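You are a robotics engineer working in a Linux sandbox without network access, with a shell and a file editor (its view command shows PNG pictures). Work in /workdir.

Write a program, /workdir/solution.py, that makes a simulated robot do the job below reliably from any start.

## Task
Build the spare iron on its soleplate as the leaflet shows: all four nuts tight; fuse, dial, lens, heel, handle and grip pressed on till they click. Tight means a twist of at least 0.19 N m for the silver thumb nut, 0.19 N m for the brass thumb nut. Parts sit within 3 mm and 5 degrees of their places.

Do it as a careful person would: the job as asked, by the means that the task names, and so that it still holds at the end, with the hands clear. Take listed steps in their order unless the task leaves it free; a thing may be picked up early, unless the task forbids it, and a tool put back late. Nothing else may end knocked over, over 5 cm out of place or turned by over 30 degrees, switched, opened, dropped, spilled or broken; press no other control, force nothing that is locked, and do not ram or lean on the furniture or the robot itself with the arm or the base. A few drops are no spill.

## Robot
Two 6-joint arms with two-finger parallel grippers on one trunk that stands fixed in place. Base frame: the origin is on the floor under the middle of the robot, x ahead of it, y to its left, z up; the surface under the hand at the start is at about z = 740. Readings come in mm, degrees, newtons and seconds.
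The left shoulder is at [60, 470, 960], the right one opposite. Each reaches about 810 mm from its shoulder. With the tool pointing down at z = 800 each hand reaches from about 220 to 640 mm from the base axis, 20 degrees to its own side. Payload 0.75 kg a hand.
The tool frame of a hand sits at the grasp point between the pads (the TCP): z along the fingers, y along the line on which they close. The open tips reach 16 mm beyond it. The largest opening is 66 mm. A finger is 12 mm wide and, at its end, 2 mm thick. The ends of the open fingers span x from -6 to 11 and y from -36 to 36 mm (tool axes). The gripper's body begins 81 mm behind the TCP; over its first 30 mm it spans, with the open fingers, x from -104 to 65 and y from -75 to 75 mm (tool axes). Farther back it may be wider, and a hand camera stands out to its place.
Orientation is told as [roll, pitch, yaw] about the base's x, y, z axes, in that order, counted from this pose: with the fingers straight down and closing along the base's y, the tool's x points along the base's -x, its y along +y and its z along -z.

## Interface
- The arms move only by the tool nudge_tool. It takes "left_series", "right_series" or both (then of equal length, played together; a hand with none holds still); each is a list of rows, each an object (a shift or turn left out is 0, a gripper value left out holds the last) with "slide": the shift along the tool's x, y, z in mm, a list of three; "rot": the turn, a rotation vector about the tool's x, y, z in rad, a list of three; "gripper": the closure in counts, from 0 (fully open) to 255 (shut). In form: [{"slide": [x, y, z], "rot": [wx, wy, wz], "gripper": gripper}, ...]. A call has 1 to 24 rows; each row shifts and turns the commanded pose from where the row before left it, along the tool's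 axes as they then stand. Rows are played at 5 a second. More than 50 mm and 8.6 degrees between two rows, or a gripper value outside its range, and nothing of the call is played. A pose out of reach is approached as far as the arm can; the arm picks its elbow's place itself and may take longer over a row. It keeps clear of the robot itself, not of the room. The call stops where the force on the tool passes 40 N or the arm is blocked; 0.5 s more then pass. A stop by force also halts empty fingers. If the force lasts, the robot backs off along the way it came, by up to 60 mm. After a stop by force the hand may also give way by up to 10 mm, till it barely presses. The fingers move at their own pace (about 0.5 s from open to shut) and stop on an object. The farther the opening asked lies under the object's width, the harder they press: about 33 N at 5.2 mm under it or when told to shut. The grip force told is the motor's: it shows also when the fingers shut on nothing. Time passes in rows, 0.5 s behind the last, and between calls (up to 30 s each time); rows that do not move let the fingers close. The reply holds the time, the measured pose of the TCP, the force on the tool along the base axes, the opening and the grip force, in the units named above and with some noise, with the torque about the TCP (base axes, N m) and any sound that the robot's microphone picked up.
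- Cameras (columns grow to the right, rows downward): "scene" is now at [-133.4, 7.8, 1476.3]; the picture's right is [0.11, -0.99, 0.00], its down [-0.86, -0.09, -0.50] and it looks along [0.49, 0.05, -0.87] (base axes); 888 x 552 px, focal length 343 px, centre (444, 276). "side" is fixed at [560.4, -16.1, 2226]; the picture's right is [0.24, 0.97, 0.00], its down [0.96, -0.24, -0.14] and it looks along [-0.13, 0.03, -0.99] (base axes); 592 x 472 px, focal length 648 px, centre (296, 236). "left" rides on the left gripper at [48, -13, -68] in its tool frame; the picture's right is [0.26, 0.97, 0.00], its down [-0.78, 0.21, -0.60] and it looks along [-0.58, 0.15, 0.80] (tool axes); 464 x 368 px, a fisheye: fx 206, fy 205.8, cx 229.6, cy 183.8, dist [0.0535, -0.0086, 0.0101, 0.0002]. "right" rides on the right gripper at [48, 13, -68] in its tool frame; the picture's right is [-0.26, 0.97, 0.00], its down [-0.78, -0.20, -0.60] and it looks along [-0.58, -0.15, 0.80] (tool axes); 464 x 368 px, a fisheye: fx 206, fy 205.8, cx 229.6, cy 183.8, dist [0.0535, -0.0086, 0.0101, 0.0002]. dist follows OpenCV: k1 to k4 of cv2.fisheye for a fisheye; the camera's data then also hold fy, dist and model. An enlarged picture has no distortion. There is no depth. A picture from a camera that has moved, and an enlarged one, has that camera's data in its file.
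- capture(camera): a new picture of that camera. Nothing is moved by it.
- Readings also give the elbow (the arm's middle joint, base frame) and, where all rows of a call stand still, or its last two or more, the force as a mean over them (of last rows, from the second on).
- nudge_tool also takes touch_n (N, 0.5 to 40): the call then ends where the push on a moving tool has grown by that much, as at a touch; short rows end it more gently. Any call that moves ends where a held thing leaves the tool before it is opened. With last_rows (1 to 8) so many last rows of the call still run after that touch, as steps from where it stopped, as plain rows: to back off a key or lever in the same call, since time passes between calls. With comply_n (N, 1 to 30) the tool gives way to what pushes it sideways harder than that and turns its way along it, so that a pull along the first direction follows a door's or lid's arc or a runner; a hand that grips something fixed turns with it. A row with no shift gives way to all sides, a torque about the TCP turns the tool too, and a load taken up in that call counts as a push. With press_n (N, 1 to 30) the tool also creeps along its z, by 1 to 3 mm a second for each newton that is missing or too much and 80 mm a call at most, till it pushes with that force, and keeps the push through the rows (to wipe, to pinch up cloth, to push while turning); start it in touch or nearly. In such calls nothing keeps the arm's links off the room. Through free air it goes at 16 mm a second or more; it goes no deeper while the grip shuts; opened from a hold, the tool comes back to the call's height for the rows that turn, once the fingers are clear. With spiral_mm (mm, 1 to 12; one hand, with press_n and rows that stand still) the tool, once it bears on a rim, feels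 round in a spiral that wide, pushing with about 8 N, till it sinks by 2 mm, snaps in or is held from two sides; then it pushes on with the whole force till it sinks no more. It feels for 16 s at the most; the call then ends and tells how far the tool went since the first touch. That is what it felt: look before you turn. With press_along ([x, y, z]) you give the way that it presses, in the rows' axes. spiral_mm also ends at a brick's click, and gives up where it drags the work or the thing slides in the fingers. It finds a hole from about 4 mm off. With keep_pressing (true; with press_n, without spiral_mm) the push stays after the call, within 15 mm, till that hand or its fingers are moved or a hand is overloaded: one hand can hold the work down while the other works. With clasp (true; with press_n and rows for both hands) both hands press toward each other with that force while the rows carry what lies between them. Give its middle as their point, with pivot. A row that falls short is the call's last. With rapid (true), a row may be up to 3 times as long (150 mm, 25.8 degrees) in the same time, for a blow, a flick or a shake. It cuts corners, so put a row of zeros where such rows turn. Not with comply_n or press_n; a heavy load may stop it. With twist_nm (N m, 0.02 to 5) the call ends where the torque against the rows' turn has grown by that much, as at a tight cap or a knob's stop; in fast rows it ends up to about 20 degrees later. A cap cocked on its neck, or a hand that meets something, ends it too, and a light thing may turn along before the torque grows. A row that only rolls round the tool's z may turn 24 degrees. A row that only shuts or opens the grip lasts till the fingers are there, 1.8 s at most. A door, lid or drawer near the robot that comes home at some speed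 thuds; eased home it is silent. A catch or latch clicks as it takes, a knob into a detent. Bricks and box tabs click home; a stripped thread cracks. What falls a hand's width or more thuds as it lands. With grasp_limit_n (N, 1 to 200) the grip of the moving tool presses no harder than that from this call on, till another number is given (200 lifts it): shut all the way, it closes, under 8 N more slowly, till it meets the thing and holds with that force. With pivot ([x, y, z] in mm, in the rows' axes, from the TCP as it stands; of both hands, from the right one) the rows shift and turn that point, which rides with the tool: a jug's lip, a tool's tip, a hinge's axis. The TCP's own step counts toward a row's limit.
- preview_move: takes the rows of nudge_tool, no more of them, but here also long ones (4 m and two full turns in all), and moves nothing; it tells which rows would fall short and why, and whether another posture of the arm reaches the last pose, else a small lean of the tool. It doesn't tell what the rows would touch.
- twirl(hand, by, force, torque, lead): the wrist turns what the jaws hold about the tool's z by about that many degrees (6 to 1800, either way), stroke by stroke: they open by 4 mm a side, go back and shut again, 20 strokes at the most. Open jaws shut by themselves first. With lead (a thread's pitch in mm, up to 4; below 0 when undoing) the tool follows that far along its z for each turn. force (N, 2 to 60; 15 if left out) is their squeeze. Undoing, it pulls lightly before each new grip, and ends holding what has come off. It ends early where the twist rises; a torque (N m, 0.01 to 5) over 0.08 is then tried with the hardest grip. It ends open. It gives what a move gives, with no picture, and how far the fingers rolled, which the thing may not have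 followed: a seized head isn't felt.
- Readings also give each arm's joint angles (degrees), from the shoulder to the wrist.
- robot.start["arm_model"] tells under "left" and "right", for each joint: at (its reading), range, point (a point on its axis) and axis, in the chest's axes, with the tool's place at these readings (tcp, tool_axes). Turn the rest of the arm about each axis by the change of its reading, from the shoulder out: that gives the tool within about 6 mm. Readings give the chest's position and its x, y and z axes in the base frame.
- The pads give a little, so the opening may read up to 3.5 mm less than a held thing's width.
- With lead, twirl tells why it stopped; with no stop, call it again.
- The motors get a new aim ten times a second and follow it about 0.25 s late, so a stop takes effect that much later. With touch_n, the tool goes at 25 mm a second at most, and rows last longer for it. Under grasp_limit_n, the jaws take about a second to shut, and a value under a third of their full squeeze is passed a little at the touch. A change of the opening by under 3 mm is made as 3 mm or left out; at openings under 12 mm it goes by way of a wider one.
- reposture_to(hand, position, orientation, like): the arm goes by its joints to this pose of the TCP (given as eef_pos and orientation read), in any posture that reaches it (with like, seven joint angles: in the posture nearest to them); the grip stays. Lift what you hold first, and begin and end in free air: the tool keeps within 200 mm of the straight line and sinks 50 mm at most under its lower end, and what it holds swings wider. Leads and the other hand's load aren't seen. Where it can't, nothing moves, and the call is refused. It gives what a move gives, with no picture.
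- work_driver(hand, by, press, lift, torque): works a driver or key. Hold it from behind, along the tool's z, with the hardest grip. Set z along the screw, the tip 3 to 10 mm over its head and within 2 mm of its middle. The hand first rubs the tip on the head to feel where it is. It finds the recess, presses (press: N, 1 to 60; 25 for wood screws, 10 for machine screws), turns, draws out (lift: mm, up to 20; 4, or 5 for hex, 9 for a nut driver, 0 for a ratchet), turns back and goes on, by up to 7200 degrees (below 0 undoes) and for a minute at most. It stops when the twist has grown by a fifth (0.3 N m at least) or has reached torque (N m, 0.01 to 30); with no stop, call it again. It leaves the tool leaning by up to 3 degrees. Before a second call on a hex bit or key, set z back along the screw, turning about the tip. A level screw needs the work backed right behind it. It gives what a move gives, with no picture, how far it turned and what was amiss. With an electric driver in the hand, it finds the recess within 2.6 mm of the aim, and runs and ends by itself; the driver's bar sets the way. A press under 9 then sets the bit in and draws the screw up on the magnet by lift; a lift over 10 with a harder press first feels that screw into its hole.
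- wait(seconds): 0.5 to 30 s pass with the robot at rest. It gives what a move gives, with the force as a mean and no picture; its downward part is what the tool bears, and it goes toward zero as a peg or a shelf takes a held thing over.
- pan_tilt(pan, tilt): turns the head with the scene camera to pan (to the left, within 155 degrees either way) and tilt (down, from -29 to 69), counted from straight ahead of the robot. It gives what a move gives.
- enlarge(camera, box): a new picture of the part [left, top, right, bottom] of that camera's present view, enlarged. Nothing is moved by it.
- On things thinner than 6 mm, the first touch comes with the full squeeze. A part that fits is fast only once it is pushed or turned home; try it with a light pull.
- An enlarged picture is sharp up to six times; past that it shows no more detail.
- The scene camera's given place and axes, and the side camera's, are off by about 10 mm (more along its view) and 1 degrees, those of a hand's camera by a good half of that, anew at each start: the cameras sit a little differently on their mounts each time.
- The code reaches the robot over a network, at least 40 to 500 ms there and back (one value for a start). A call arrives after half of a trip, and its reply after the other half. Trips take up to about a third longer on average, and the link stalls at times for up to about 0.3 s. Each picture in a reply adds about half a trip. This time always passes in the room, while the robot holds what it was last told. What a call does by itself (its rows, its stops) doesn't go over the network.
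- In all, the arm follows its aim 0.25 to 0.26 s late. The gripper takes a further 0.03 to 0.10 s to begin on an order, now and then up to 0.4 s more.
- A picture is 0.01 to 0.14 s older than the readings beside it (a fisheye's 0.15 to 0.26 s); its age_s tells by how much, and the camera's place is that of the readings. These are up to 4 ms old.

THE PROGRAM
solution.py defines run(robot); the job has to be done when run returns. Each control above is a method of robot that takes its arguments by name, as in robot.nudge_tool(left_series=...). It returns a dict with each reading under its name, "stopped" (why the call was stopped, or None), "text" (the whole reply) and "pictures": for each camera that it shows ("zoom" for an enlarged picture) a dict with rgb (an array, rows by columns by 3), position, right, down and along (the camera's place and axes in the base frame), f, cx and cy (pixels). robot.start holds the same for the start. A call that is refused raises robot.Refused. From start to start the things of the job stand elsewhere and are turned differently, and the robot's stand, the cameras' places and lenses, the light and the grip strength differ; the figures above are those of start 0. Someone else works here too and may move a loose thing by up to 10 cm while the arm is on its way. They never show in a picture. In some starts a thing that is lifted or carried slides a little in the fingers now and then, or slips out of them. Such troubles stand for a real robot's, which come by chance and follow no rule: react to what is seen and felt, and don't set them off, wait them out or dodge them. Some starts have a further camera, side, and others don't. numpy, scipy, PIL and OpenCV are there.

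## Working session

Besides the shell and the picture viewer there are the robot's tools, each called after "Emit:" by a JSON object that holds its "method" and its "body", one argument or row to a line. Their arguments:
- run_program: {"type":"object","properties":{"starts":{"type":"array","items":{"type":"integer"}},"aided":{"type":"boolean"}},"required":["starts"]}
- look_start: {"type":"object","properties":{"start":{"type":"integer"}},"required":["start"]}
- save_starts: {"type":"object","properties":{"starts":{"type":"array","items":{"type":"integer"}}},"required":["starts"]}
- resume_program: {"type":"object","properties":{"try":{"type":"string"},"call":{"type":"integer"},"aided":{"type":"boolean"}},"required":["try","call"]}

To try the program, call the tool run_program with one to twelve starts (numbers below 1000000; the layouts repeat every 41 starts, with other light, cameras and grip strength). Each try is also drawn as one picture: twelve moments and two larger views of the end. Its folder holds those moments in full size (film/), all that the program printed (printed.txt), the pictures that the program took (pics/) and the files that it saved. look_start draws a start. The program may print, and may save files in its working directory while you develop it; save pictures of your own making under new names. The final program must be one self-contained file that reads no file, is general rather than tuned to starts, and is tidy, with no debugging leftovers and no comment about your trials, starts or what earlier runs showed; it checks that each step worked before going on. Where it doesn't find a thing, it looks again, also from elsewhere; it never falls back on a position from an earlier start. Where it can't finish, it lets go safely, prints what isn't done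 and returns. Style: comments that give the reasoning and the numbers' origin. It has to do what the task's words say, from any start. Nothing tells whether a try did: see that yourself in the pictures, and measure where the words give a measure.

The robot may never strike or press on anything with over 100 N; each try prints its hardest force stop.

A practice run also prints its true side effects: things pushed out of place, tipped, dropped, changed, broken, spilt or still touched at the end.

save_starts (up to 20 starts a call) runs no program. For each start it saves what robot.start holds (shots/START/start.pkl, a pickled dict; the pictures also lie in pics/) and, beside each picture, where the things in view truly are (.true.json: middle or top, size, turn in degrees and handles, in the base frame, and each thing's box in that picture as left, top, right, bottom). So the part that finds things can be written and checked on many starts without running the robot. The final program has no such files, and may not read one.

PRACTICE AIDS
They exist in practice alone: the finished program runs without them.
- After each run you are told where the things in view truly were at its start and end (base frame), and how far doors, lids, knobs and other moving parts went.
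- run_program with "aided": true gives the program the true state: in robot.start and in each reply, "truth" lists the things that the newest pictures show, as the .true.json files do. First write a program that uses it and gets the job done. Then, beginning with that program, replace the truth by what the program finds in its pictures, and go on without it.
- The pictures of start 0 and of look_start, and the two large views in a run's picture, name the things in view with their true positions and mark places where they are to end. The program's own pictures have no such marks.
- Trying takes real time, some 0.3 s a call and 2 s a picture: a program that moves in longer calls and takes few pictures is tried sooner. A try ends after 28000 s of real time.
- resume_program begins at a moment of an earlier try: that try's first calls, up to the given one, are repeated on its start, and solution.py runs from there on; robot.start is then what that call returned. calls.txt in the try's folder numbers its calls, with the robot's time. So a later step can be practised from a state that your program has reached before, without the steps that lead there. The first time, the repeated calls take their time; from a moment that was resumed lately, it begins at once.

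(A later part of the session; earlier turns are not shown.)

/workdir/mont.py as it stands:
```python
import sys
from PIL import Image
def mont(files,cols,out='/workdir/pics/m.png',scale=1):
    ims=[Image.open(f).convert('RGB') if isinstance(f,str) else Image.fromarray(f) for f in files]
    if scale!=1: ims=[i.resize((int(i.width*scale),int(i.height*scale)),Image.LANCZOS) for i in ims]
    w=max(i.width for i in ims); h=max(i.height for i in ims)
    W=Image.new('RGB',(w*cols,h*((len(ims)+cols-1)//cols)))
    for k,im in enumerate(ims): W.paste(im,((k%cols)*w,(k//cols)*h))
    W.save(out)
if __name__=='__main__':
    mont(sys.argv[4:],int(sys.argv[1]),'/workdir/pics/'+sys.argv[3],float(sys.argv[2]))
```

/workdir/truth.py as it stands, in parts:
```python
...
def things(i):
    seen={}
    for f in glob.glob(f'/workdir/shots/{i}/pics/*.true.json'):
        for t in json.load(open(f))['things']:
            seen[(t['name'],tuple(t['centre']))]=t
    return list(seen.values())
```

```bash
cd /workdir; cat src/30_vision.py; cat dev/dv.py dev/rough.py dev/kin0.py dev/base0.py
```

```text
# ---------------------------------------------------------------------------------------------------------------------
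# Fitting models to pictures
# ---------------------------------------------------------------------------------------------------------------------

class View:
    """A picture with its camera. The pose T (camera to world) starts as given and is corrected by what is seen."""

    def __init__(self, picture):
        self.rgb = np.ascontiguousarray(picture["rgb"][..., :3])
        u, _, vt = np.linalg.svd(np.column_stack([picture["right"], picture["down"], picture["along"]]))
        self.T = pose(u @ vt, picture["position"])
        self.f = np.array([picture["f"], picture.get("fy", picture["f"])], float)
        self.centre = np.array([picture["cx"], picture["cy"]], float) - 0.5  # to the middles of pixels
        self.dist = picture["dist"] if picture.get("model") == "fisheye" else None
        self.size = np.array(self.rgb.shape[1::-1])
        self.smooth = cv2.GaussianBlur(self.rgb.astype(np.float32), (0, 0), 0.8)
        self.maps = {}

    def pixels(self, P):
        """Pixels of points given in the camera's axes."""
        if self.dist is None:
            return P[..., :2] / np.maximum(P[..., 2:], 1e-3) * self.f + self.centre
        r = np.maximum(np.hypot(P[..., 0], P[..., 1]), 1e-9)
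        a = np.arctan2(r, P[..., 2])
        k, s = self.dist, a * a
        return P[..., :2] * (a * (1 + s * (k[0] + s * (k[1] + s * (k[2] + s * k[3])))) / r)[..., None] * self.f + self.centre

    def project(self, points):
        return self.pixels(apply(inv(self.T), points))

    def rays(self, pixels):
        """World directions through pixels."""
        p = (np.asarray(pixels, float) - self.centre) / self.f
        if self.dist is None:
            return unit(np.concatenate([p, np.ones_like(p[..., :1])], -1)) @ self.T[:3, :3].T
        r = np.maximum(np.linalg.norm(p, axis=-1, keepdims=True), 1e-9)
        a, k = r, self.dist
        for _ in range(8):
            s = a * a
            a = r / (1 + s * (k[0] + s * (k[1] + s * (k[2] + s * k[3]))))
        return np.concatenate([p / r * np.sin(a), np.cos(a)], -1) @ self.T[:3, :3].T

    def on_level(self, pixels, z):
        """Where the rays through pixels meet the level z."""
        d = self.rays(pixels)
        return self.T[:3, 3] + d * ((z - self.T[2, 3]) / np.minimum(d[..., 2:], -1e-3))

    def inside(self, pixels, margin=3):
        ok = ((pixels > margin) & (pixels < self.size - 1 - margin)).all(-1)
        if self.dist is not None:  # the fisheye's picture ends in a circle
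            ok &= np.linalg.norm(pixels - self.centre, axis=-1) < 232 - margin
        return ok

    def colours(self, pixels):
        p = np.asarray(pixels, np.float32)
        flat = p.reshape(len(p), -1, 2)
        return cv2.remap(self.smooth, flat, None, cv2.INTER_LINEAR, borderMode=cv2.BORDER_REPLICATE).reshape(*p.shape[:-1], 3)

    def edge_map(self, blur):
        """Thin edges as (cos, sin) of twice their direction, blurred. A model's outline that lies along an edge
        scores about 1 on it, and clutter scores 0 on average."""
        if blur not in self.maps:
            gx, gy = (cv2.Sobel(self.smooth, cv2.CV_32F, dx, 1 - dx, scale=0.125) for dx in (1, 0))
            c, s = (gx * gx - gy * gy).mean(2), 2 * (gx * gy).mean(2)
            power = np.hypot(c, s) + 1e-6
            a = 0.5 * np.arctan2(s, c)
            y, x = np.indices(power.shape, np.float32)
            crest = np.ones(power.shape, bool)
            for way in (1, -1):
                crest &= power >= cv2.remap(power, x + way * np.cos(a), y + way * np.sin(a), cv2.INTER_LINEAR)
            strength = crest * edge_worth(np.sqrt(power), self.smooth.mean(2)) / power
            self.maps[blur] = cv2.GaussianBlur(np.dstack([c * strength, s * strength]), (0, 0), blur) * (2.5 * blur)
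        return self.maps[blur]


def edge_worth(slope, brightness):
    """0 for a slope within the grain (about 1 grey level a pixel), toward 1 for a clear edge."""
    excess = np.maximum(slope - 0.7, 0)
    return excess / (excess + 0.6 + 0.008 * brightness)


def hidden(P, triangles, slack):
    """Which of the points lie more than slack behind one of the triangles, all in the camera's axes."""
    a, b, c = triangles.transpose(1, 0, 2)
    normal = np.cross(b - a, c - a)
    level = (normal * a).sum(1)
    front = level < 0
    a, b, c, normal, level = a[front], b[front], c[front], normal[front], level[front]
    distance = np.linalg.norm(P, axis=1)
    d = (P / distance[:, None]).astype(np.float32)
    within = d @ np.cross(a, b).T.astype(np.float32) <= 0
    within &= d @ np.cross(b, c).T.astype(np.float32) <= 0
    within &= d @ np.cross(c, a).T.astype(np.float32) <= 0
    i, j = np.nonzero(within)
    depth = level[j] / np.minimum((d[i] * normal[j]).sum(1), -1e-9)
    out = np.zeros(len(P), bool)
    out[i[depth < distance[i] - slack]] = True
    return out


def visible_edges(view, shape, T, screens=(), count=300, own_cover=True):
    """Points spread over the edges that the view should show of a shape at pose T, their tangents (both in the
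    shape's axes) and whether they are on an outline. screens are (shape, pose) pairs that may hide them."""
    C = inv(view.T) @ T
    toward = unit(inv(C)[:3, 3] - shape.ends.mean(1))
    facing = np.einsum("ijk,ik->ij", shape.normals, toward)
    outline = facing[:, 0] * facing[:, 1] < 0
    chosen = np.nonzero(outline | shape.sharp & (facing.max(1) > 0))[0]
    ends = shape.ends[chosen]
    # Long edges are cut up, so that the spacing is even in the picture.
    pieces = np.ceil(np.linalg.norm(ends[:, 1] - ends[:, 0], axis=1) / 8 + 1e-6).astype(int)
    edge = np.repeat(np.arange(len(ends)), pieces)
    step = (ends[edge, 1] - ends[edge, 0]) / pieces[edge, None]
    first = ends[edge, 0] + step * (np.arange(len(edge)) - np.repeat(np.cumsum(pieces) - pieces, pieces))[:, None]
    A, B = apply(C, first), apply(C, first + step)
    a, b = view.pixels(A), view.pixels(B)
    length = np.linalg.norm(b - a, axis=1) * (view.inside(a) | view.inside(b)) * (np.minimum(A[:, 2], B[:, 2]) > 5)
    total = np.cumsum(length)
    if not len(total) or total[-1] < 8:
        return np.zeros((0, 3)), np.zeros((0, 3)), np.zeros(0, bool)
    n = int(min(count, total[-1] / 2))
    along = (np.arange(n) + 0.5) * total[-1] / n
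    k = np.searchsorted(total, along)
    X = first[k] + step[k] * (1 - (total[k] - along) / length[k])[:, None]
    P = apply(C, X)
    keep = view.inside(view.pixels(P))
    if own_cover and keep.any():
        keep[keep] = ~hidden(P[keep], apply(C, shape.triangles), 0.7)
    for screen, S in screens:
        D = inv(view.T) @ S
        middle = apply(D, screen.middle)
        d = unit(P)
        near = keep & (np.linalg.norm(middle - d * np.maximum(d @ middle, 0)[:, None], axis=1) < screen.radius)
        if near.any():
            keep[near] = ~hidden(P[near], apply(D, screen.triangles), 0.7)
    return X[keep], unit(step[k])[keep], outline[chosen][edge][k][keep]


def across(view, T, X, tangents):
    """Pixels of edge points, and the unit normals of their edges in the picture."""
    C = inv(view.T) @ T
    p = view.pixels(apply(C, X))
    t = unit(view.pixels(apply(C, X + 0.05 * tangents)) - p)
    return p, np.column_stack([t[:, 1], -t[:, 0]])


def edges_near(view, p, normals, reach):
    """Offsets (pixels along the normals) and worths of the edges within reach of each point."""
    s = np.arange(-reach - 2, reach + 3, dtype=float)
    lines = p[:, None, :] + s[None, :, None] * normals[:, None, :]
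    side = 1.5 * np.column_stack([-normals[:, 1], normals[:, 0]])[:, None, :]
    left, mid, right = (view.colours(lines + k * side) for k in (-1, 0, 1))
    profile = (left + mid + right) / 3
    slope = np.sqrt((((profile[:, 2:] - profile[:, :-2]) / 2) ** 2).mean(2))
    crossing = np.sqrt((((right - left)[:, 2:-2] / 3) ** 2).mean(2))  # an edge that runs another way
    before, here, after = slope[:, :-2], slope[:, 1:-1], slope[:, 2:]
    crest = (here >= before) & (here > after) & (crossing < 0.6 * here + 0.3)
    offsets = s[2:-2] + 0.5 * (after - before) / np.maximum(2 * here - before - after, 1e-6) * crest
    # The camera's sharpening draws a faint second edge beside a strong one.
    strongest = cv2.dilate(np.ascontiguousarray(here, np.float32), np.ones((1, 7), np.uint8))
    return offsets, crest * edge_worth(here, profile[:, 2:-2].mean(2)) * np.minimum(2 * here / (strongest + 1e-6), 1) ** 2


def matched(offsets, worth, moved, width):
    """For points that have moved along their normals, the offset to the likeliest edge and its weight."""
    gaps = offsets - moved[:, None]
    weights = worth / (1 + (gaps / width) ** 2) ** 2
    best = weights.argmax(1)
    rows = np.arange(len(best))
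    return gaps[rows, best], weights[rows, best]


def slopes(view, T, X, normals, about):
    """How far each point moves along its normal per mm of shift and per radian of turn about a point (world axes)."""
    W = apply(T, X)
    p = view.project(W)
    g = np.stack([((view.project(W + 0.01 * e) - p) * normals).sum(1) / 0.01 for e in np.eye(3)], 1)
    return np.hstack([g, np.cross(W - about, g)])


def nudged(T, step, about):
    return shift(step[:3]) @ turn(step[3:], about) @ T


class Fit:
    """A fitted pose T, with the share of the model's edges that the picture bears out, the number of points looked at
    and the information matrix (shift of the shape's middle, turn about it)."""

    def __init__(self, T, support=0.0, count=0, information=None):
        self.T, self.support, self.count = T, support, count
        self.information = np.zeros((6, 6)) if information is None else information


def fit(views, shape, T, screens=(), spread=(20, 20, 20, 0.3, 0.3, 0.3), reaches=(8, 4, 3), count=300, prior=None):
    """Moves a shape till its edges lie on those of the pictures. spread says how far (world axes: mm, then radians)
    it is likely to be from the prior pose, which is the first guess unless given."""
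    prior = T if prior is None else prior
    stiffness = np.diag(1.0 / np.square(spread))
    H = np.zeros((6, 6))
    for reach in reaches:
        looks = []
        for view in views:
            X, tangents, _ = visible_edges(view, shape, T, screens, count)
            if len(X):
                p, normals = across(view, T, X, tangents)
                looks.append((view, X, p, normals, *edges_near(view, p, normals, reach)))
        if not looks:
            return Fit(T)
        for width in np.geomspace(reach * 0.8, max(reach * 0.3, 1.0), 4):
            about = apply(T, shape.middle)
            H, b = np.zeros((6, 6)), np.zeros(6)
            for view, X, p, normals, offsets, worth in looks:
                gap, weight = matched(offsets, worth, ((view.project(apply(T, X)) - p) * normals).sum(1), width)
                J = slopes(view, T, X, normals, about)
                weight = weight * 0.25 / max(width, 1) ** 2  # neighbours share their errors: four count as one
                H += J.T @ (J * weight[:, None])
                b += J.T @ (gap * weight)
            off = np.concatenate([about - apply(prior, shape.middle), vector_of(T[:3, :3] @ prior[:3, :3].T)])
            T = nudged(T, np.linalg.solve(H + stiffness, b - stiffness @ off), about)
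    weights = np.concatenate([matched(offsets, worth, ((view.project(apply(T, X)) - p) * normals).sum(1), 2.0)[1]
                              for view, X, p, normals, offsets, worth in looks])
    return Fit(T, float(weights.mean()), len(weights), H)


def best_shifts(view, p, normals, reach, blur=1.5, stride=1, keep=1):
    """The shifts in the picture, up to reach pixels, that lay the points best on edges, as (score, shift) pairs."""
    edges = view.edge_map(blur)[::stride, ::stride]
    r = int(reach / stride) + 1
    padded = cv2.copyMakeBorder(np.ascontiguousarray(edges), r, r, r, r, cv2.BORDER_CONSTANT)
    twice = np.column_stack([normals[:, 0] ** 2 - normals[:, 1] ** 2, 2 * normals[:, 0] * normals[:, 1]]).astype(np.float32)
    cells = np.clip(np.round(p / stride).astype(int), 0, np.array(edges.shape[1::-1]) - 1)
    low, high = cells.min(0), cells.max(0)
    stencil = np.zeros((*(high - low + 1)[::-1], 2), np.float32)
    np.add.at(stencil, (cells[:, 1] - low[1], cells[:, 0] - low[0]), twice)
    score = cv2.matchTemplate(padded[low[1]:high[1] + 2 * r + 1, low[0]:high[0] + 2 * r + 1], stencil, cv2.TM_CCORR) / len(p)
    found = []
    for _ in range(keep):
        y, x = np.unravel_index(score.argmax(), score.shape)
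        found.append((float(score[y, x]), np.array([x - r, y - r], float) * stride))
        cv2.circle(score, (int(x), int(y)), int(3 * blur / stride) + 2, -1.0, -1)
    return found
# dev helpers: loads src/*.py up to a given prefix
import glob,os,pickle,json,sys,time
def _load(upto='99'):
    for f in sorted(glob.glob('/workdir/src/*.py')):
        if os.path.basename(f)[:2]<=upto: exec(compile(open(f).read(),f,'exec'),globals())
_load(os.environ.get('UPTO','99'))
from PIL import Image
np.set_printoptions(suppress=True,precision=2,linewidth=200)
sys.path.insert(0,'/workdir')
from mont import mont
def loadpic(path):
    d=json.load(open(path[:-4]+'.json')); d['rgb']=np.array(Image.open(path).convert('RGB')); return d
def draw(view,items,screens=(),scale=1,img=None,count=1500,color=(255,0,255)):
    if img is None: img=cv2.resize(view.rgb,None,fx=scale,fy=scale,interpolation=cv2.INTER_CUBIC)
    for k,(sh,T) in enumerate(items):
        X,t,o=visible_edges(view,sh,T,list(screens)+[it for j,it in enumerate(items) if j!=k],count)
        if not len(X): continue
        p=(view.project(apply(T,X))+0.5)*scale-0.5
        for q in np.round(p).astype(int):
            if 0<=q[0]<img.shape[1] and 0<=q[1]<img.shape[0]: img[q[1],q[0]]=color
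    return img
def rectify(views,x0,x1,y0,y1,z,res=4,T=np.eye(4),grid=10):
    # top view in frame T: columns +x, rows -y
    xs=x0+(np.arange(int((x1-x0)*res))+.5)/res; ys=y1-(np.arange(int((y1-y0)*res))+.5)/res
    X,Y=np.meshgrid(xs,ys); P=apply(T,np.dstack([X,Y,np.full_like(X,z)]))
    out=np.zeros((*X.shape,3),np.uint8)
    for v in views:
        p=v.project(P).astype(np.float32); ok=v.inside(p,0)
        out[ok]=cv2.remap(v.rgb,p,None,cv2.INTER_CUBIC)[ok]
    if grid:
        for x in np.arange(np.ceil(x0/grid)*grid,x1,grid):
            c=int((x-x0)*res); out[::4,c]=(255,0,0); cv2.putText(out,'%d'%x,(c+1,10),0,0.33,(0,0,255),1)
        for y in np.arange(np.ceil(y0/grid)*grid+1e-6,y1,grid):
            c=int((y1-y)*res); out[c,::4]=(255,0,0); cv2.putText(out,'%d'%round(y),(1,c-1),0,0.33,(0,0,255),1)
    return out
def tpose(t): return shift(t['centre'])@rot_z(rad(t['yaw']))
def run005():
    P='/workdir/runs/005_start0/pics/%03d_zoom.png'
    C=pickle.load(open('/workdir/dev/cam005.pkl','rb'))
    side=[View(loadpic(P%i)) for i in range(82,102,2)]; scene=[View(loadpic(P%i)) for i in range(83,102,2)]
    for v in side: v.T=C['side']
    for v in scene: v.T=C['scene']
    return side,scene
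J0=shift(480,39,740)@rot_z(rad(-90))
def triang(v1,p1,v2,p2):
    A=np.zeros((3,3)); b=np.zeros(3)
    for v,p in ((v1,p1),(v2,p2)):
        d=v.rays(np.array(p,float)); M=np.eye(3)-np.outer(d,d); A+=M; b+=M@v.T[:3,3]
    return np.linalg.solve(A,b)
from dv import *
from scipy.interpolate import CubicSpline
def hull(xs,ws,n=20):
    x=np.linspace(xs[0],xs[-1],n); w=CubicSpline(xs,ws)(x)
    return np.vstack([np.column_stack([x,-w]),np.column_stack([x,w])[::-1]])
SOLE=hull([-100,-50,0,50,99],[47,51.5,47,30.5,1])
NEST=hull([-112.5,-50,0,60,121],[59,64.3,59.5,39.5,1.5])
BENCH=prism(rectangle(-128,128,-80,80),0,12)+prism(NEST,12,16)+prism(SOLE,16,21)+prism(rectangle(-455,-155,-185,145),0,8)+prism(rectangle(155,455,-185,145),0,8)
for x in (-50,30): BENCH=BENCH+lathe([(4,25),(4,48),(3,48.5),(3,84),(2,85)],x,0,12)
def locate(v,S,T,reach=40,screens=()):
    best=None
    for roll in (0,-2.5,2.5,-5,5):
        T1=turn(v.T[:3,2]*rad(roll),v.T[:3,3])@T
        X,t,o=visible_edges(v,S,T1,screens,400); p,n=across(v,T1,X,t)
        for sc,d in best_shifts(v,p,n,reach,2.5,keep=2):
            w=np.cross(v.rays(v.centre),v.rays(v.centre+d))
            F=fit([v],S,turn(w,v.T[:3,3])@T1,screens,spread=(50,50,50,.3,.3,.3),reaches=(10,6,3),count=500)
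            if best is None or F.support>best.support: best=F
    return best
import numpy as np
from scipy.spatial.transform import Rotation as Rot
L1=np.hypot(300,60); A1=np.arctan2(60,300); L2=300.; L3=199.8
def rz(a): c,s=np.cos(a),np.sin(a); return np.array([[c,-s,0],[s,c,0],[0,0,1]])
def ry(a): c,s=np.cos(a),np.sin(a); return np.array([[c,0,s],[0,1,0],[-s,0,c]])
def fk(q,h):
    S=np.array([60,470 if h=='left' else -470,960.])
    R=rz(q[0]); p=S+R@ry(q[1]+A1)@[0,0,L1]; R=R@ry(q[1]+q[2]); p=p+R[:,2]*L2
    R=R@rz(q[3])@ry(q[4])@rz(q[5]); T=np.eye(4); T[:3,:3]=R; T[:3,3]=p+R[:,2]*L3; return T
def ik(T,h):
    S=np.array([60,470 if h=='left' else -470,960.])
    w=T[:3,3]-T[:3,2]*L3-S; q0=np.arctan2(w[1],w[0]); d=np.linalg.norm(w)
    e=np.arccos(np.clip((d*d-L1*L1-L2*L2)/(2*L1*L2),-1,1))
    a=np.arctan2(np.hypot(w[0],w[1]),w[2])-np.arctan2(L2*np.sin(e),L1+L2*np.cos(e))
    q1=a-A1; q2=e+A1
    M=(rz(q0)@ry(q1+q2)).T@T[:3,:3]
    return np.array([q0,q1,q2,np.arctan2(M[1,2],M[0,2]),np.arccos(M[2,2]),np.arctan2(M[2,1],-M[2,0])])
def jac(q,h):
    T=fk(q,h); J=np.zeros((6,6))
    for i in range(6):
        d=q.copy(); d[i]+=1e-6; U=fk(d,h); J[:3,i]=(U[:3,3]-T[:3,3])/1e-6; J[3:,i]=Rot.from_matrix(U[:3,:3]@T[:3,:3].T).as_rotvec()/1e-6
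    return J
import numpy as np, pickle, time
from scipy.spatial.transform import Rotation as Rot
R0=np.diag([-1.,1,-1])
def pose(r,h):
    T=np.eye(4); T[:3,:3]=Rot.from_euler('xyz',r[h+'_orientation'],degrees=True).as_matrix()@R0; T[:3,3]=r[h+'_eef_pos']; return T
def mk(p,az=0,lean=0,roll=0):
    T=np.eye(4); T[:3,3]=p
    T[:3,:3]=(Rot.from_euler('z',az,degrees=True)*Rot.from_euler('y',-lean,degrees=True)).as_matrix()@R0@Rot.from_euler('z',roll,degrees=True).as_matrix()
    return T
def rows(A,B,step=40,turn=8,n=None):
    rv=Rot.from_matrix(A[:3,:3].T@B[:3,:3]).as_rotvec(); d=B[:3,3]-A[:3,3]
    n=n or int(max(1,np.ceil(np.linalg.norm(d)/step),np.ceil(np.degrees(np.linalg.norm(rv))/turn)))
    out=[]
    for i in range(n):
        R=A[:3,:3]@Rot.from_rotvec(rv*i/n).as_matrix()
        out.append({'slide':(R.T@d/n).tolist(),'rot':(rv/n).tolist()})
    return out
class Bot:
    def __init__(s,robot):
        s.robot=robot; s.r=robot.start; s.cmd={h:pose(s.r,h) for h in('left','right')}; s.log=[]
    def rec(s,tag,r):
        s.r=r
        s.log.append(dict(tag=tag,cmd={h:s.cmd[h].copy() for h in s.cmd},r={k:v for k,v in r.items() if k!='truth'}))
        return r
    def go(s,h,T,tag='',grip=None,hold=0,step=40,**kw):
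        R=rows(s.cmd[h],T,step)+[{}]*hold
        if grip is not None: R[0]=dict(R[0],gripper=grip)
        s.cmd[h]=T.copy()
        for i in range(0,len(R),24): r=s.robot.nudge_tool(**{h+'_series':R[i:i+24]},**kw)
        return s.rec(tag,r)
    def cap(s,c,tag=''): return s.rec(tag,s.robot.capture(camera=c))['pictures'][c]
    def zoom(s,c,box,tag=''): return s.rec(tag+'|'+c,s.robot.enlarge(camera=c,box=[int(round(b)) for b in box]))['pictures']['zoom']
    def save(s,n='log.pkl'): pickle.dump(s.log,open(n,'wb'))
def proj(p,X):
    d=np.array(X)-p['position']; z=d@p['along']
    return np.array([p['cx']+p['f']*(d@p['right'])/z,p['cy']+p['f']*(d@p['down'])/z])
```

View /workdir/start0/pics/000_scene.png

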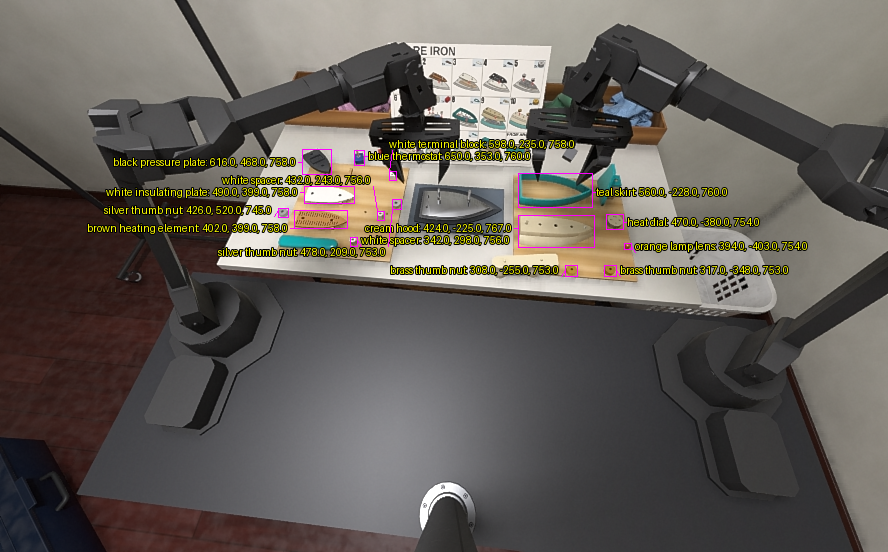

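```bash
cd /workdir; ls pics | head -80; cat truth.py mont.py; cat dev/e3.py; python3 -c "
from truth import things
for t in things(0): print(t)"; nproc; free -m
```

```text
g1.png
g2.png
g3.png
g4.png
k1.png
m.png
m0.png
m1.png
import json,glob,collections
import numpy as np
def things(i):
    seen={}
    for f in glob.glob(f'/workdir/shots/{i}/pics/*.true.json'):
        for t in json.load(open(f))['things']:
            seen[(t['name'],tuple(t['centre']))]=t
    return list(seen.values())
import sys
from PIL import Image
def mont(files,cols,out='/workdir/pics/m.png',scale=1):
    ims=[Image.open(f).convert('RGB') if isinstance(f,str) else Image.fromarray(f) for f in files]
    if scale!=1: ims=[i.resize((int(i.width*scale),int(i.height*scale)),Image.LANCZOS) for i in ims]
    w=max(i.width for i in ims); h=max(i.height for i in ims)
    W=Image.new('RGB',(w*cols,h*((len(ims)+cols-1)//cols)))
    for k,im in enumerate(ims): W.paste(im,((k%cols)*w,(k//cols)*h))
    W.save(out)
if __name__=='__main__':
    mont(sys.argv[4:],int(sys.argv[1]),'/workdir/pics/'+sys.argv[3],float(sys.argv[2]))
def fish(p,X):
    d=np.array(X)-p['position']; P=np.array([d@p['right'],d@p['down'],d@p['along']]); r=np.hypot(P[0],P[1]); a=np.arctan2(r,P[2])
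    return np.array([p['cx'],p['cy']])+P[:2]/r*a*(1+.0535*a*a)*p['f']
def run(robot):
    b=Bot(robot)
    for h in b.cmd: b.cmd[h][:3,:3]=R0
    b.go('right',mk([230,-520,1050]))
    b.rec('pt',robot.pan_tilt(pan=15,tilt=42))
    sc=b.cap('scene','scene')
    P=np.array([400,150,1020.]); los=P-sc['position']; los/=np.linalg.norm(los)
    z=np.cross(los,[0,0,1]); z/=np.linalg.norm(z)
    def goq(h,q,**kw):
        q0=ik(b.cmd[h],h); n=int(np.abs(q-q0).max()/0.3)+1
        for i in range(1,n+1): b.go(h,fk(q0+(q-q0)*i/n,h),**(kw if i==n else {}))
    T=np.eye(4); x=-los; T[:3,:3]=np.column_stack([x,np.cross(z,x),z]); T[:3,3]=P; q=ik(T,'left'); print(np.degrees(q))
    for d,g in ((0,0),(90,0),(-90,0),(0,255)):
        goq('left',q+np.radians([0,0,0,0,0,d]),grip=g,hold=4); print(b.r['left_joint angles'],b.r['left_width'],b.r['left_eef_pos'])
        c=proj(sc,P-z*100); b.zoom('scene',[c[0]-105,c[1]-65,c[0]+105,c[1]+65],'grip')
    goq('left',ik(mk([400,200,950],-40,10),'left'))
    for g in (0,60,120,180,220,255):
        b.go('left',b.cmd['left'],grip=g,hold=3); print(g,b.r['left_width'],b.r['left_finger_force'])
        if g in (0,180,255): b.cap('left','fingers')
    b.go('left',b.cmd['left'],grip=0)
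    def look(h,X,daz,lean,size,dist=150,zmin=835):
        S=np.array([60,470 if h=='left' else -470]); d=np.array(X[:2])-S; az=np.degrees(np.arctan2(d[1],d[0]))
        T=mk([0,0,0],az+daz,lean); cam=np.array([48,-13 if h=='left' else 13,-68.])
        aim=np.array([-0.3,0.13 if h=='left' else -0.13,0.95])
        while True:
            T[:3,3]=X-T[:3,:3]@(cam+aim*dist)
            if T[2,3]>zmin and np.linalg.norm(T[:3,3]-200*T[:3,2]-[*S,960])<595: break
            dist+=5
            if dist>400: print('skip',X); return
        U=b.cmd[h].copy(); U[2,3]=max(U[2,3],900); V=T.copy(); V[2,3]=max(V[2,3],900)
        b.go(h,U); b.go(h,V); b.go(h,T,hold=4)
        p=b.cap(h,'hand'); c=fish(p,X); w=size/2/dist*206+12
        b.zoom(h,[max(c[0]-w,0),max(c[1]-w,0),min(c[0]+w,464),min(c[1]+w,368)],'close')
    for a in (([480,89,795],0,40,70),([480,9,790],20,45,70),([480,120,770],-25,40,70),([598,235,760],0,40,55),([650,353,760],0,40,50),([687,290,748],10,35,30),([616,468,760],0,25,140),([478,209,755],0,30,30),([432,243,757],30,35,25),([323,415,765],50,35,160),([402,399,758],0,30,140)):
        look('left',np.array(a[0],float),*a[1:],zmin=835 if a[0][1]<150 else 800)
    b.go('left',mk([330,400,1000]))
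    b.go('left',mk([230,520,1050]))
    for a in (([570,-375,790],-20,45,110),([570,-375,790],40,40,110),([470,-380,755],0,35,45),([394,-403,755],0,35,20),([424,-270,770],-20,45,130),([424,-170,770],-35,45,120),([300,-135,775],-35,45,160),([560,-200,760],-20,40,160),([317,-348,753],0,25,30)):
        look('right',np.array(a[0],float),*a[1:],zmin=850 if a[0][0]>550 else 835)
    b.save()
{'name': 'brown heating element', 'centre': [402.0, 399.0, 758.0], 'size': [137.0, 56.0, 4.0], 'yaw': -90.0, 'tilt': 0, 'foot_top_z': [756.0, 760.0], 'box': [336, 160, 389, 192]}
{'name': 'white insulating plate', 'centre': [490.0, 399.0, 758.0], 'size': [137.0, 56.0, 4.0], 'yaw': -90.0, 'tilt': 0, 'foot_top_z': [756.0, 760.0], 'box': [327, 196, 354, 224]}
{'name': 'black pressure plate', 'centre': [616.0, 468.0, 758.0], 'size': [137.0, 56.0, 14.0], 'yaw': -137.0, 'tilt': 9, 'foot_top_z': [740.0, 777.0]}
{'name': 'white spacer', 'centre': [342.0, 298.0, 756.0], 'size': [16.0, 16.0, 17.0], 'yaw': -132.0, 'tilt': 0, 'foot_top_z': [748.0, 765.0], 'box': [333, 125, 345, 138]}
{'name': 'white spacer', 'centre': [432.0, 243.0, 756.0], 'size': [16.0, 16.0, 17.0], 'yaw': 146.0, 'tilt': 0, 'foot_top_z': [748.0, 765.0], 'box': [286, 159, 296, 171]}
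{'name': 'blue thermostat', 'centre': [650.0, 353.0, 760.0], 'size': [26.0, 32.0, 41.0], 'yaw': 104.0, 'tilt': 0, 'foot_top_z': [740.0, 781.0], 'box': [283, 240, 296, 257]}
{'name': 'white terminal block', 'centre': [598.0, 235.0, 758.0], 'size': [18.0, 48.0, 20.0], 'yaw': -96.0, 'tilt': 0, 'foot_top_z': [748.0, 768.0], 'box': [246, 215, 263, 234]}
{'name': 'teal skirt', 'centre': [560.0, -228.0, 760.0], 'size': [204.0, 106.0, 25.0], 'yaw': -90.0, 'tilt': 0, 'foot_top_z': [748.0, 773.0], 'box': [82, 175, 99, 188]}
{'name': 'cream hood', 'centre': [424.0, -225.0, 767.0], 'size': [196.0, 99.0, 38.0], 'yaw': -90.0, 'tilt': 0, 'foot_top_z': [748.0, 786.0], 'box': [17, 62, 108, 133]}
{'name': 'silver thumb nut', 'centre': [426.0, 520.0, 745.0], 'size': [25.0, 25.0, 11.0], 'yaw': -102.0, 'tilt': 0, 'foot_top_z': [740.0, 751.0], 'box': [381, 189, 393, 199]}
{'name': 'silver thumb nut', 'centre': [478.0, 209.0, 753.0], 'size': [25.0, 25.0, 11.0], 'yaw': 37.0, 'tilt': 0, 'foot_top_z': [748.0, 759.0], 'box': [259, 172, 272, 185]}
{'name': 'red fuse', 'centre': [687.0, 290.0, 747.0], 'size': [14.0, 24.0, 14.0], 'yaw': 23.0, 'tilt': 0, 'foot_top_z': [740.0, 754.0], 'box': [257, 246, 266, 253]}
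{'name': 'brass thumb nut', 'centre': [317.0, -348.0, 753.0], 'size': [25.0, 25.0, 11.0], 'yaw': 31.0, 'tilt': 0, 'foot_top_z': [748.0, 759.0], 'box': [8, 28, 29, 53]}
{'name': 'brass thumb nut', 'centre': [308.0, -255.0, 753.0], 'size': [25.0, 25.0, 11.0], 'yaw': -27.0, 'tilt': 0, 'foot_top_z': [748.0, 759.0], 'box': [39, 28, 53, 47]}
{'name': 'heat dial', 'centre': [470.0, -380.0, 754.0], 'size': [40.0, 40.0, 12.0], 'yaw': -90.0, 'tilt': 0, 'foot_top_z': [748.0, 760.0], 'box': [4, 97, 23, 122]}
{'name': 'orange lamp lens', 'centre': [394.0, -403.0, 754.0], 'size': [14.0, 14.0, 13.0], 'yaw': -134.0, 'tilt': 0, 'foot_top_z': [748.0, 761.0], 'box': [-1, 70, 10, 82]}
2
               total        used        free      shared  buff/cache   available
Mem:            3984         256        3794          13         115        3727
Swap:              0           0           0
```

```bash
cd /workdir; ls runs/008_start0/pics | grep png | tr '\n' ' '; P=runs/008_start0/pics; python3 mont.py 4 1 c1.png $P/069_zoom.png $P/074_zoom.png $P/080_zoom.png $P/086_zoom.png $P/092_zoom.png $P/097_zoom.png $P/103_zoom.png $P/109_zoom.png $P/115_zoom.png $P/120_zoom.png $P/126_zoom.png $P/135_zoom.png; ls runs/004_start0/pics runs/003_start1/pics | head -60
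```

```text
000_left.png 000_right.png 000_scene.png 000_side.png 003_scene.png 012_zoom.png 020_zoom.png 035_zoom.png 043_zoom.png 053_left.png 058_left.png 062_left.png 068_left.png 069_zoom.png 073_left.png 074_zoom.png 079_left.png 080_zoom.png 085_left.png 086_zoom.png 091_left.png 092_zoom.png 096_left.png 097_zoom.png 102_left.png 103_zoom.png 108_left.png 109_zoom.png 114_left.png 115_zoom.png 119_left.png 120_zoom.png 125_left.png 126_zoom.png 134_right.png 135_zoom.png 139_right.png 140_zoom.png 145_right.png 146_zoom.png 150_right.png 151_zoom.png 156_right.png 157_zoom.png 162_right.png 163_zoom.png 167_right.png 168_zoom.png 173_right.png 174_zoom.png 178_right.png runs/003_start1/pics:
000_left.json
000_left.png
000_right.json
000_right.png
000_scene.json
000_scene.png
000_side.json
000_side.png

runs/004_start0/pics:
000_left.json
000_left.png
000_right.json
000_right.png
000_scene.json
000_scene.png
000_side.json
000_side.png
003_scene.json
003_scene.png
004_zoom.json
004_zoom.png
005_zoom.json
005_zoom.png
006_zoom.json
006_zoom.png
007_zoom.json
007_zoom.png
008_zoom.json
008_zoom.png
009_zoom.json
009_zoom.png
010_zoom.json
010_zoom.png
011_zoom.json
011_zoom.png
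012_scene.json
012_scene.png
```

View /workdir/pics/c1.png

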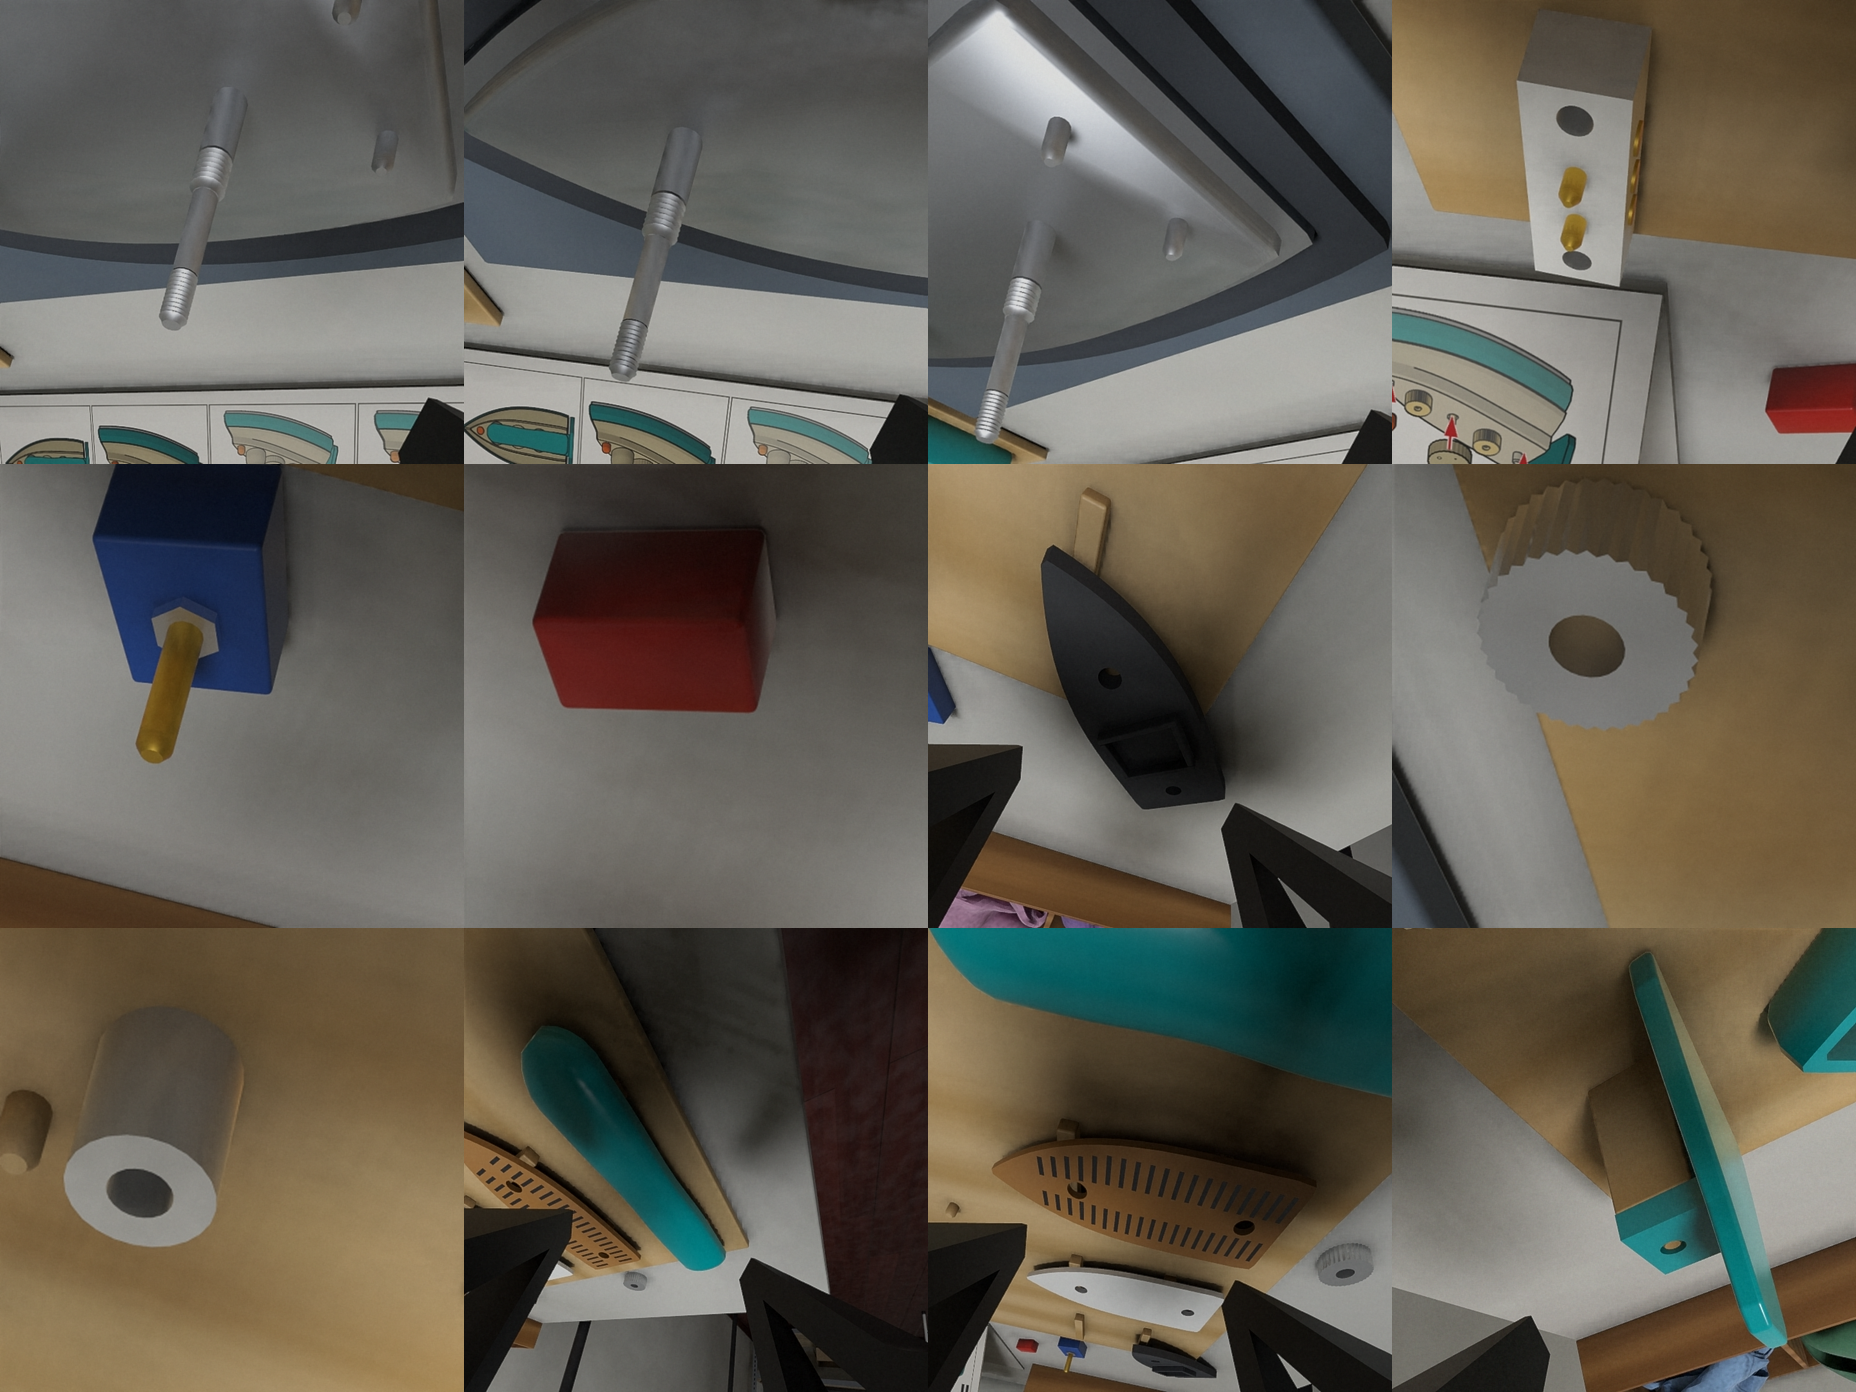

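```bash
cd /workdir; ls runs/004_start0/pics | grep png | tr '\n' ' '; P=runs/004_start0/pics; python3 mont.py 4 0.5 c2.png $(ls $P/*_zoom.png | head -24)
```

```text
000_left.png 000_right.png 000_scene.png 000_side.png 003_scene.png 004_zoom.png 005_zoom.png 006_zoom.png 007_zoom.png 008_zoom.png 009_zoom.png 010_zoom.png 011_zoom.png 012_scene.png 
```

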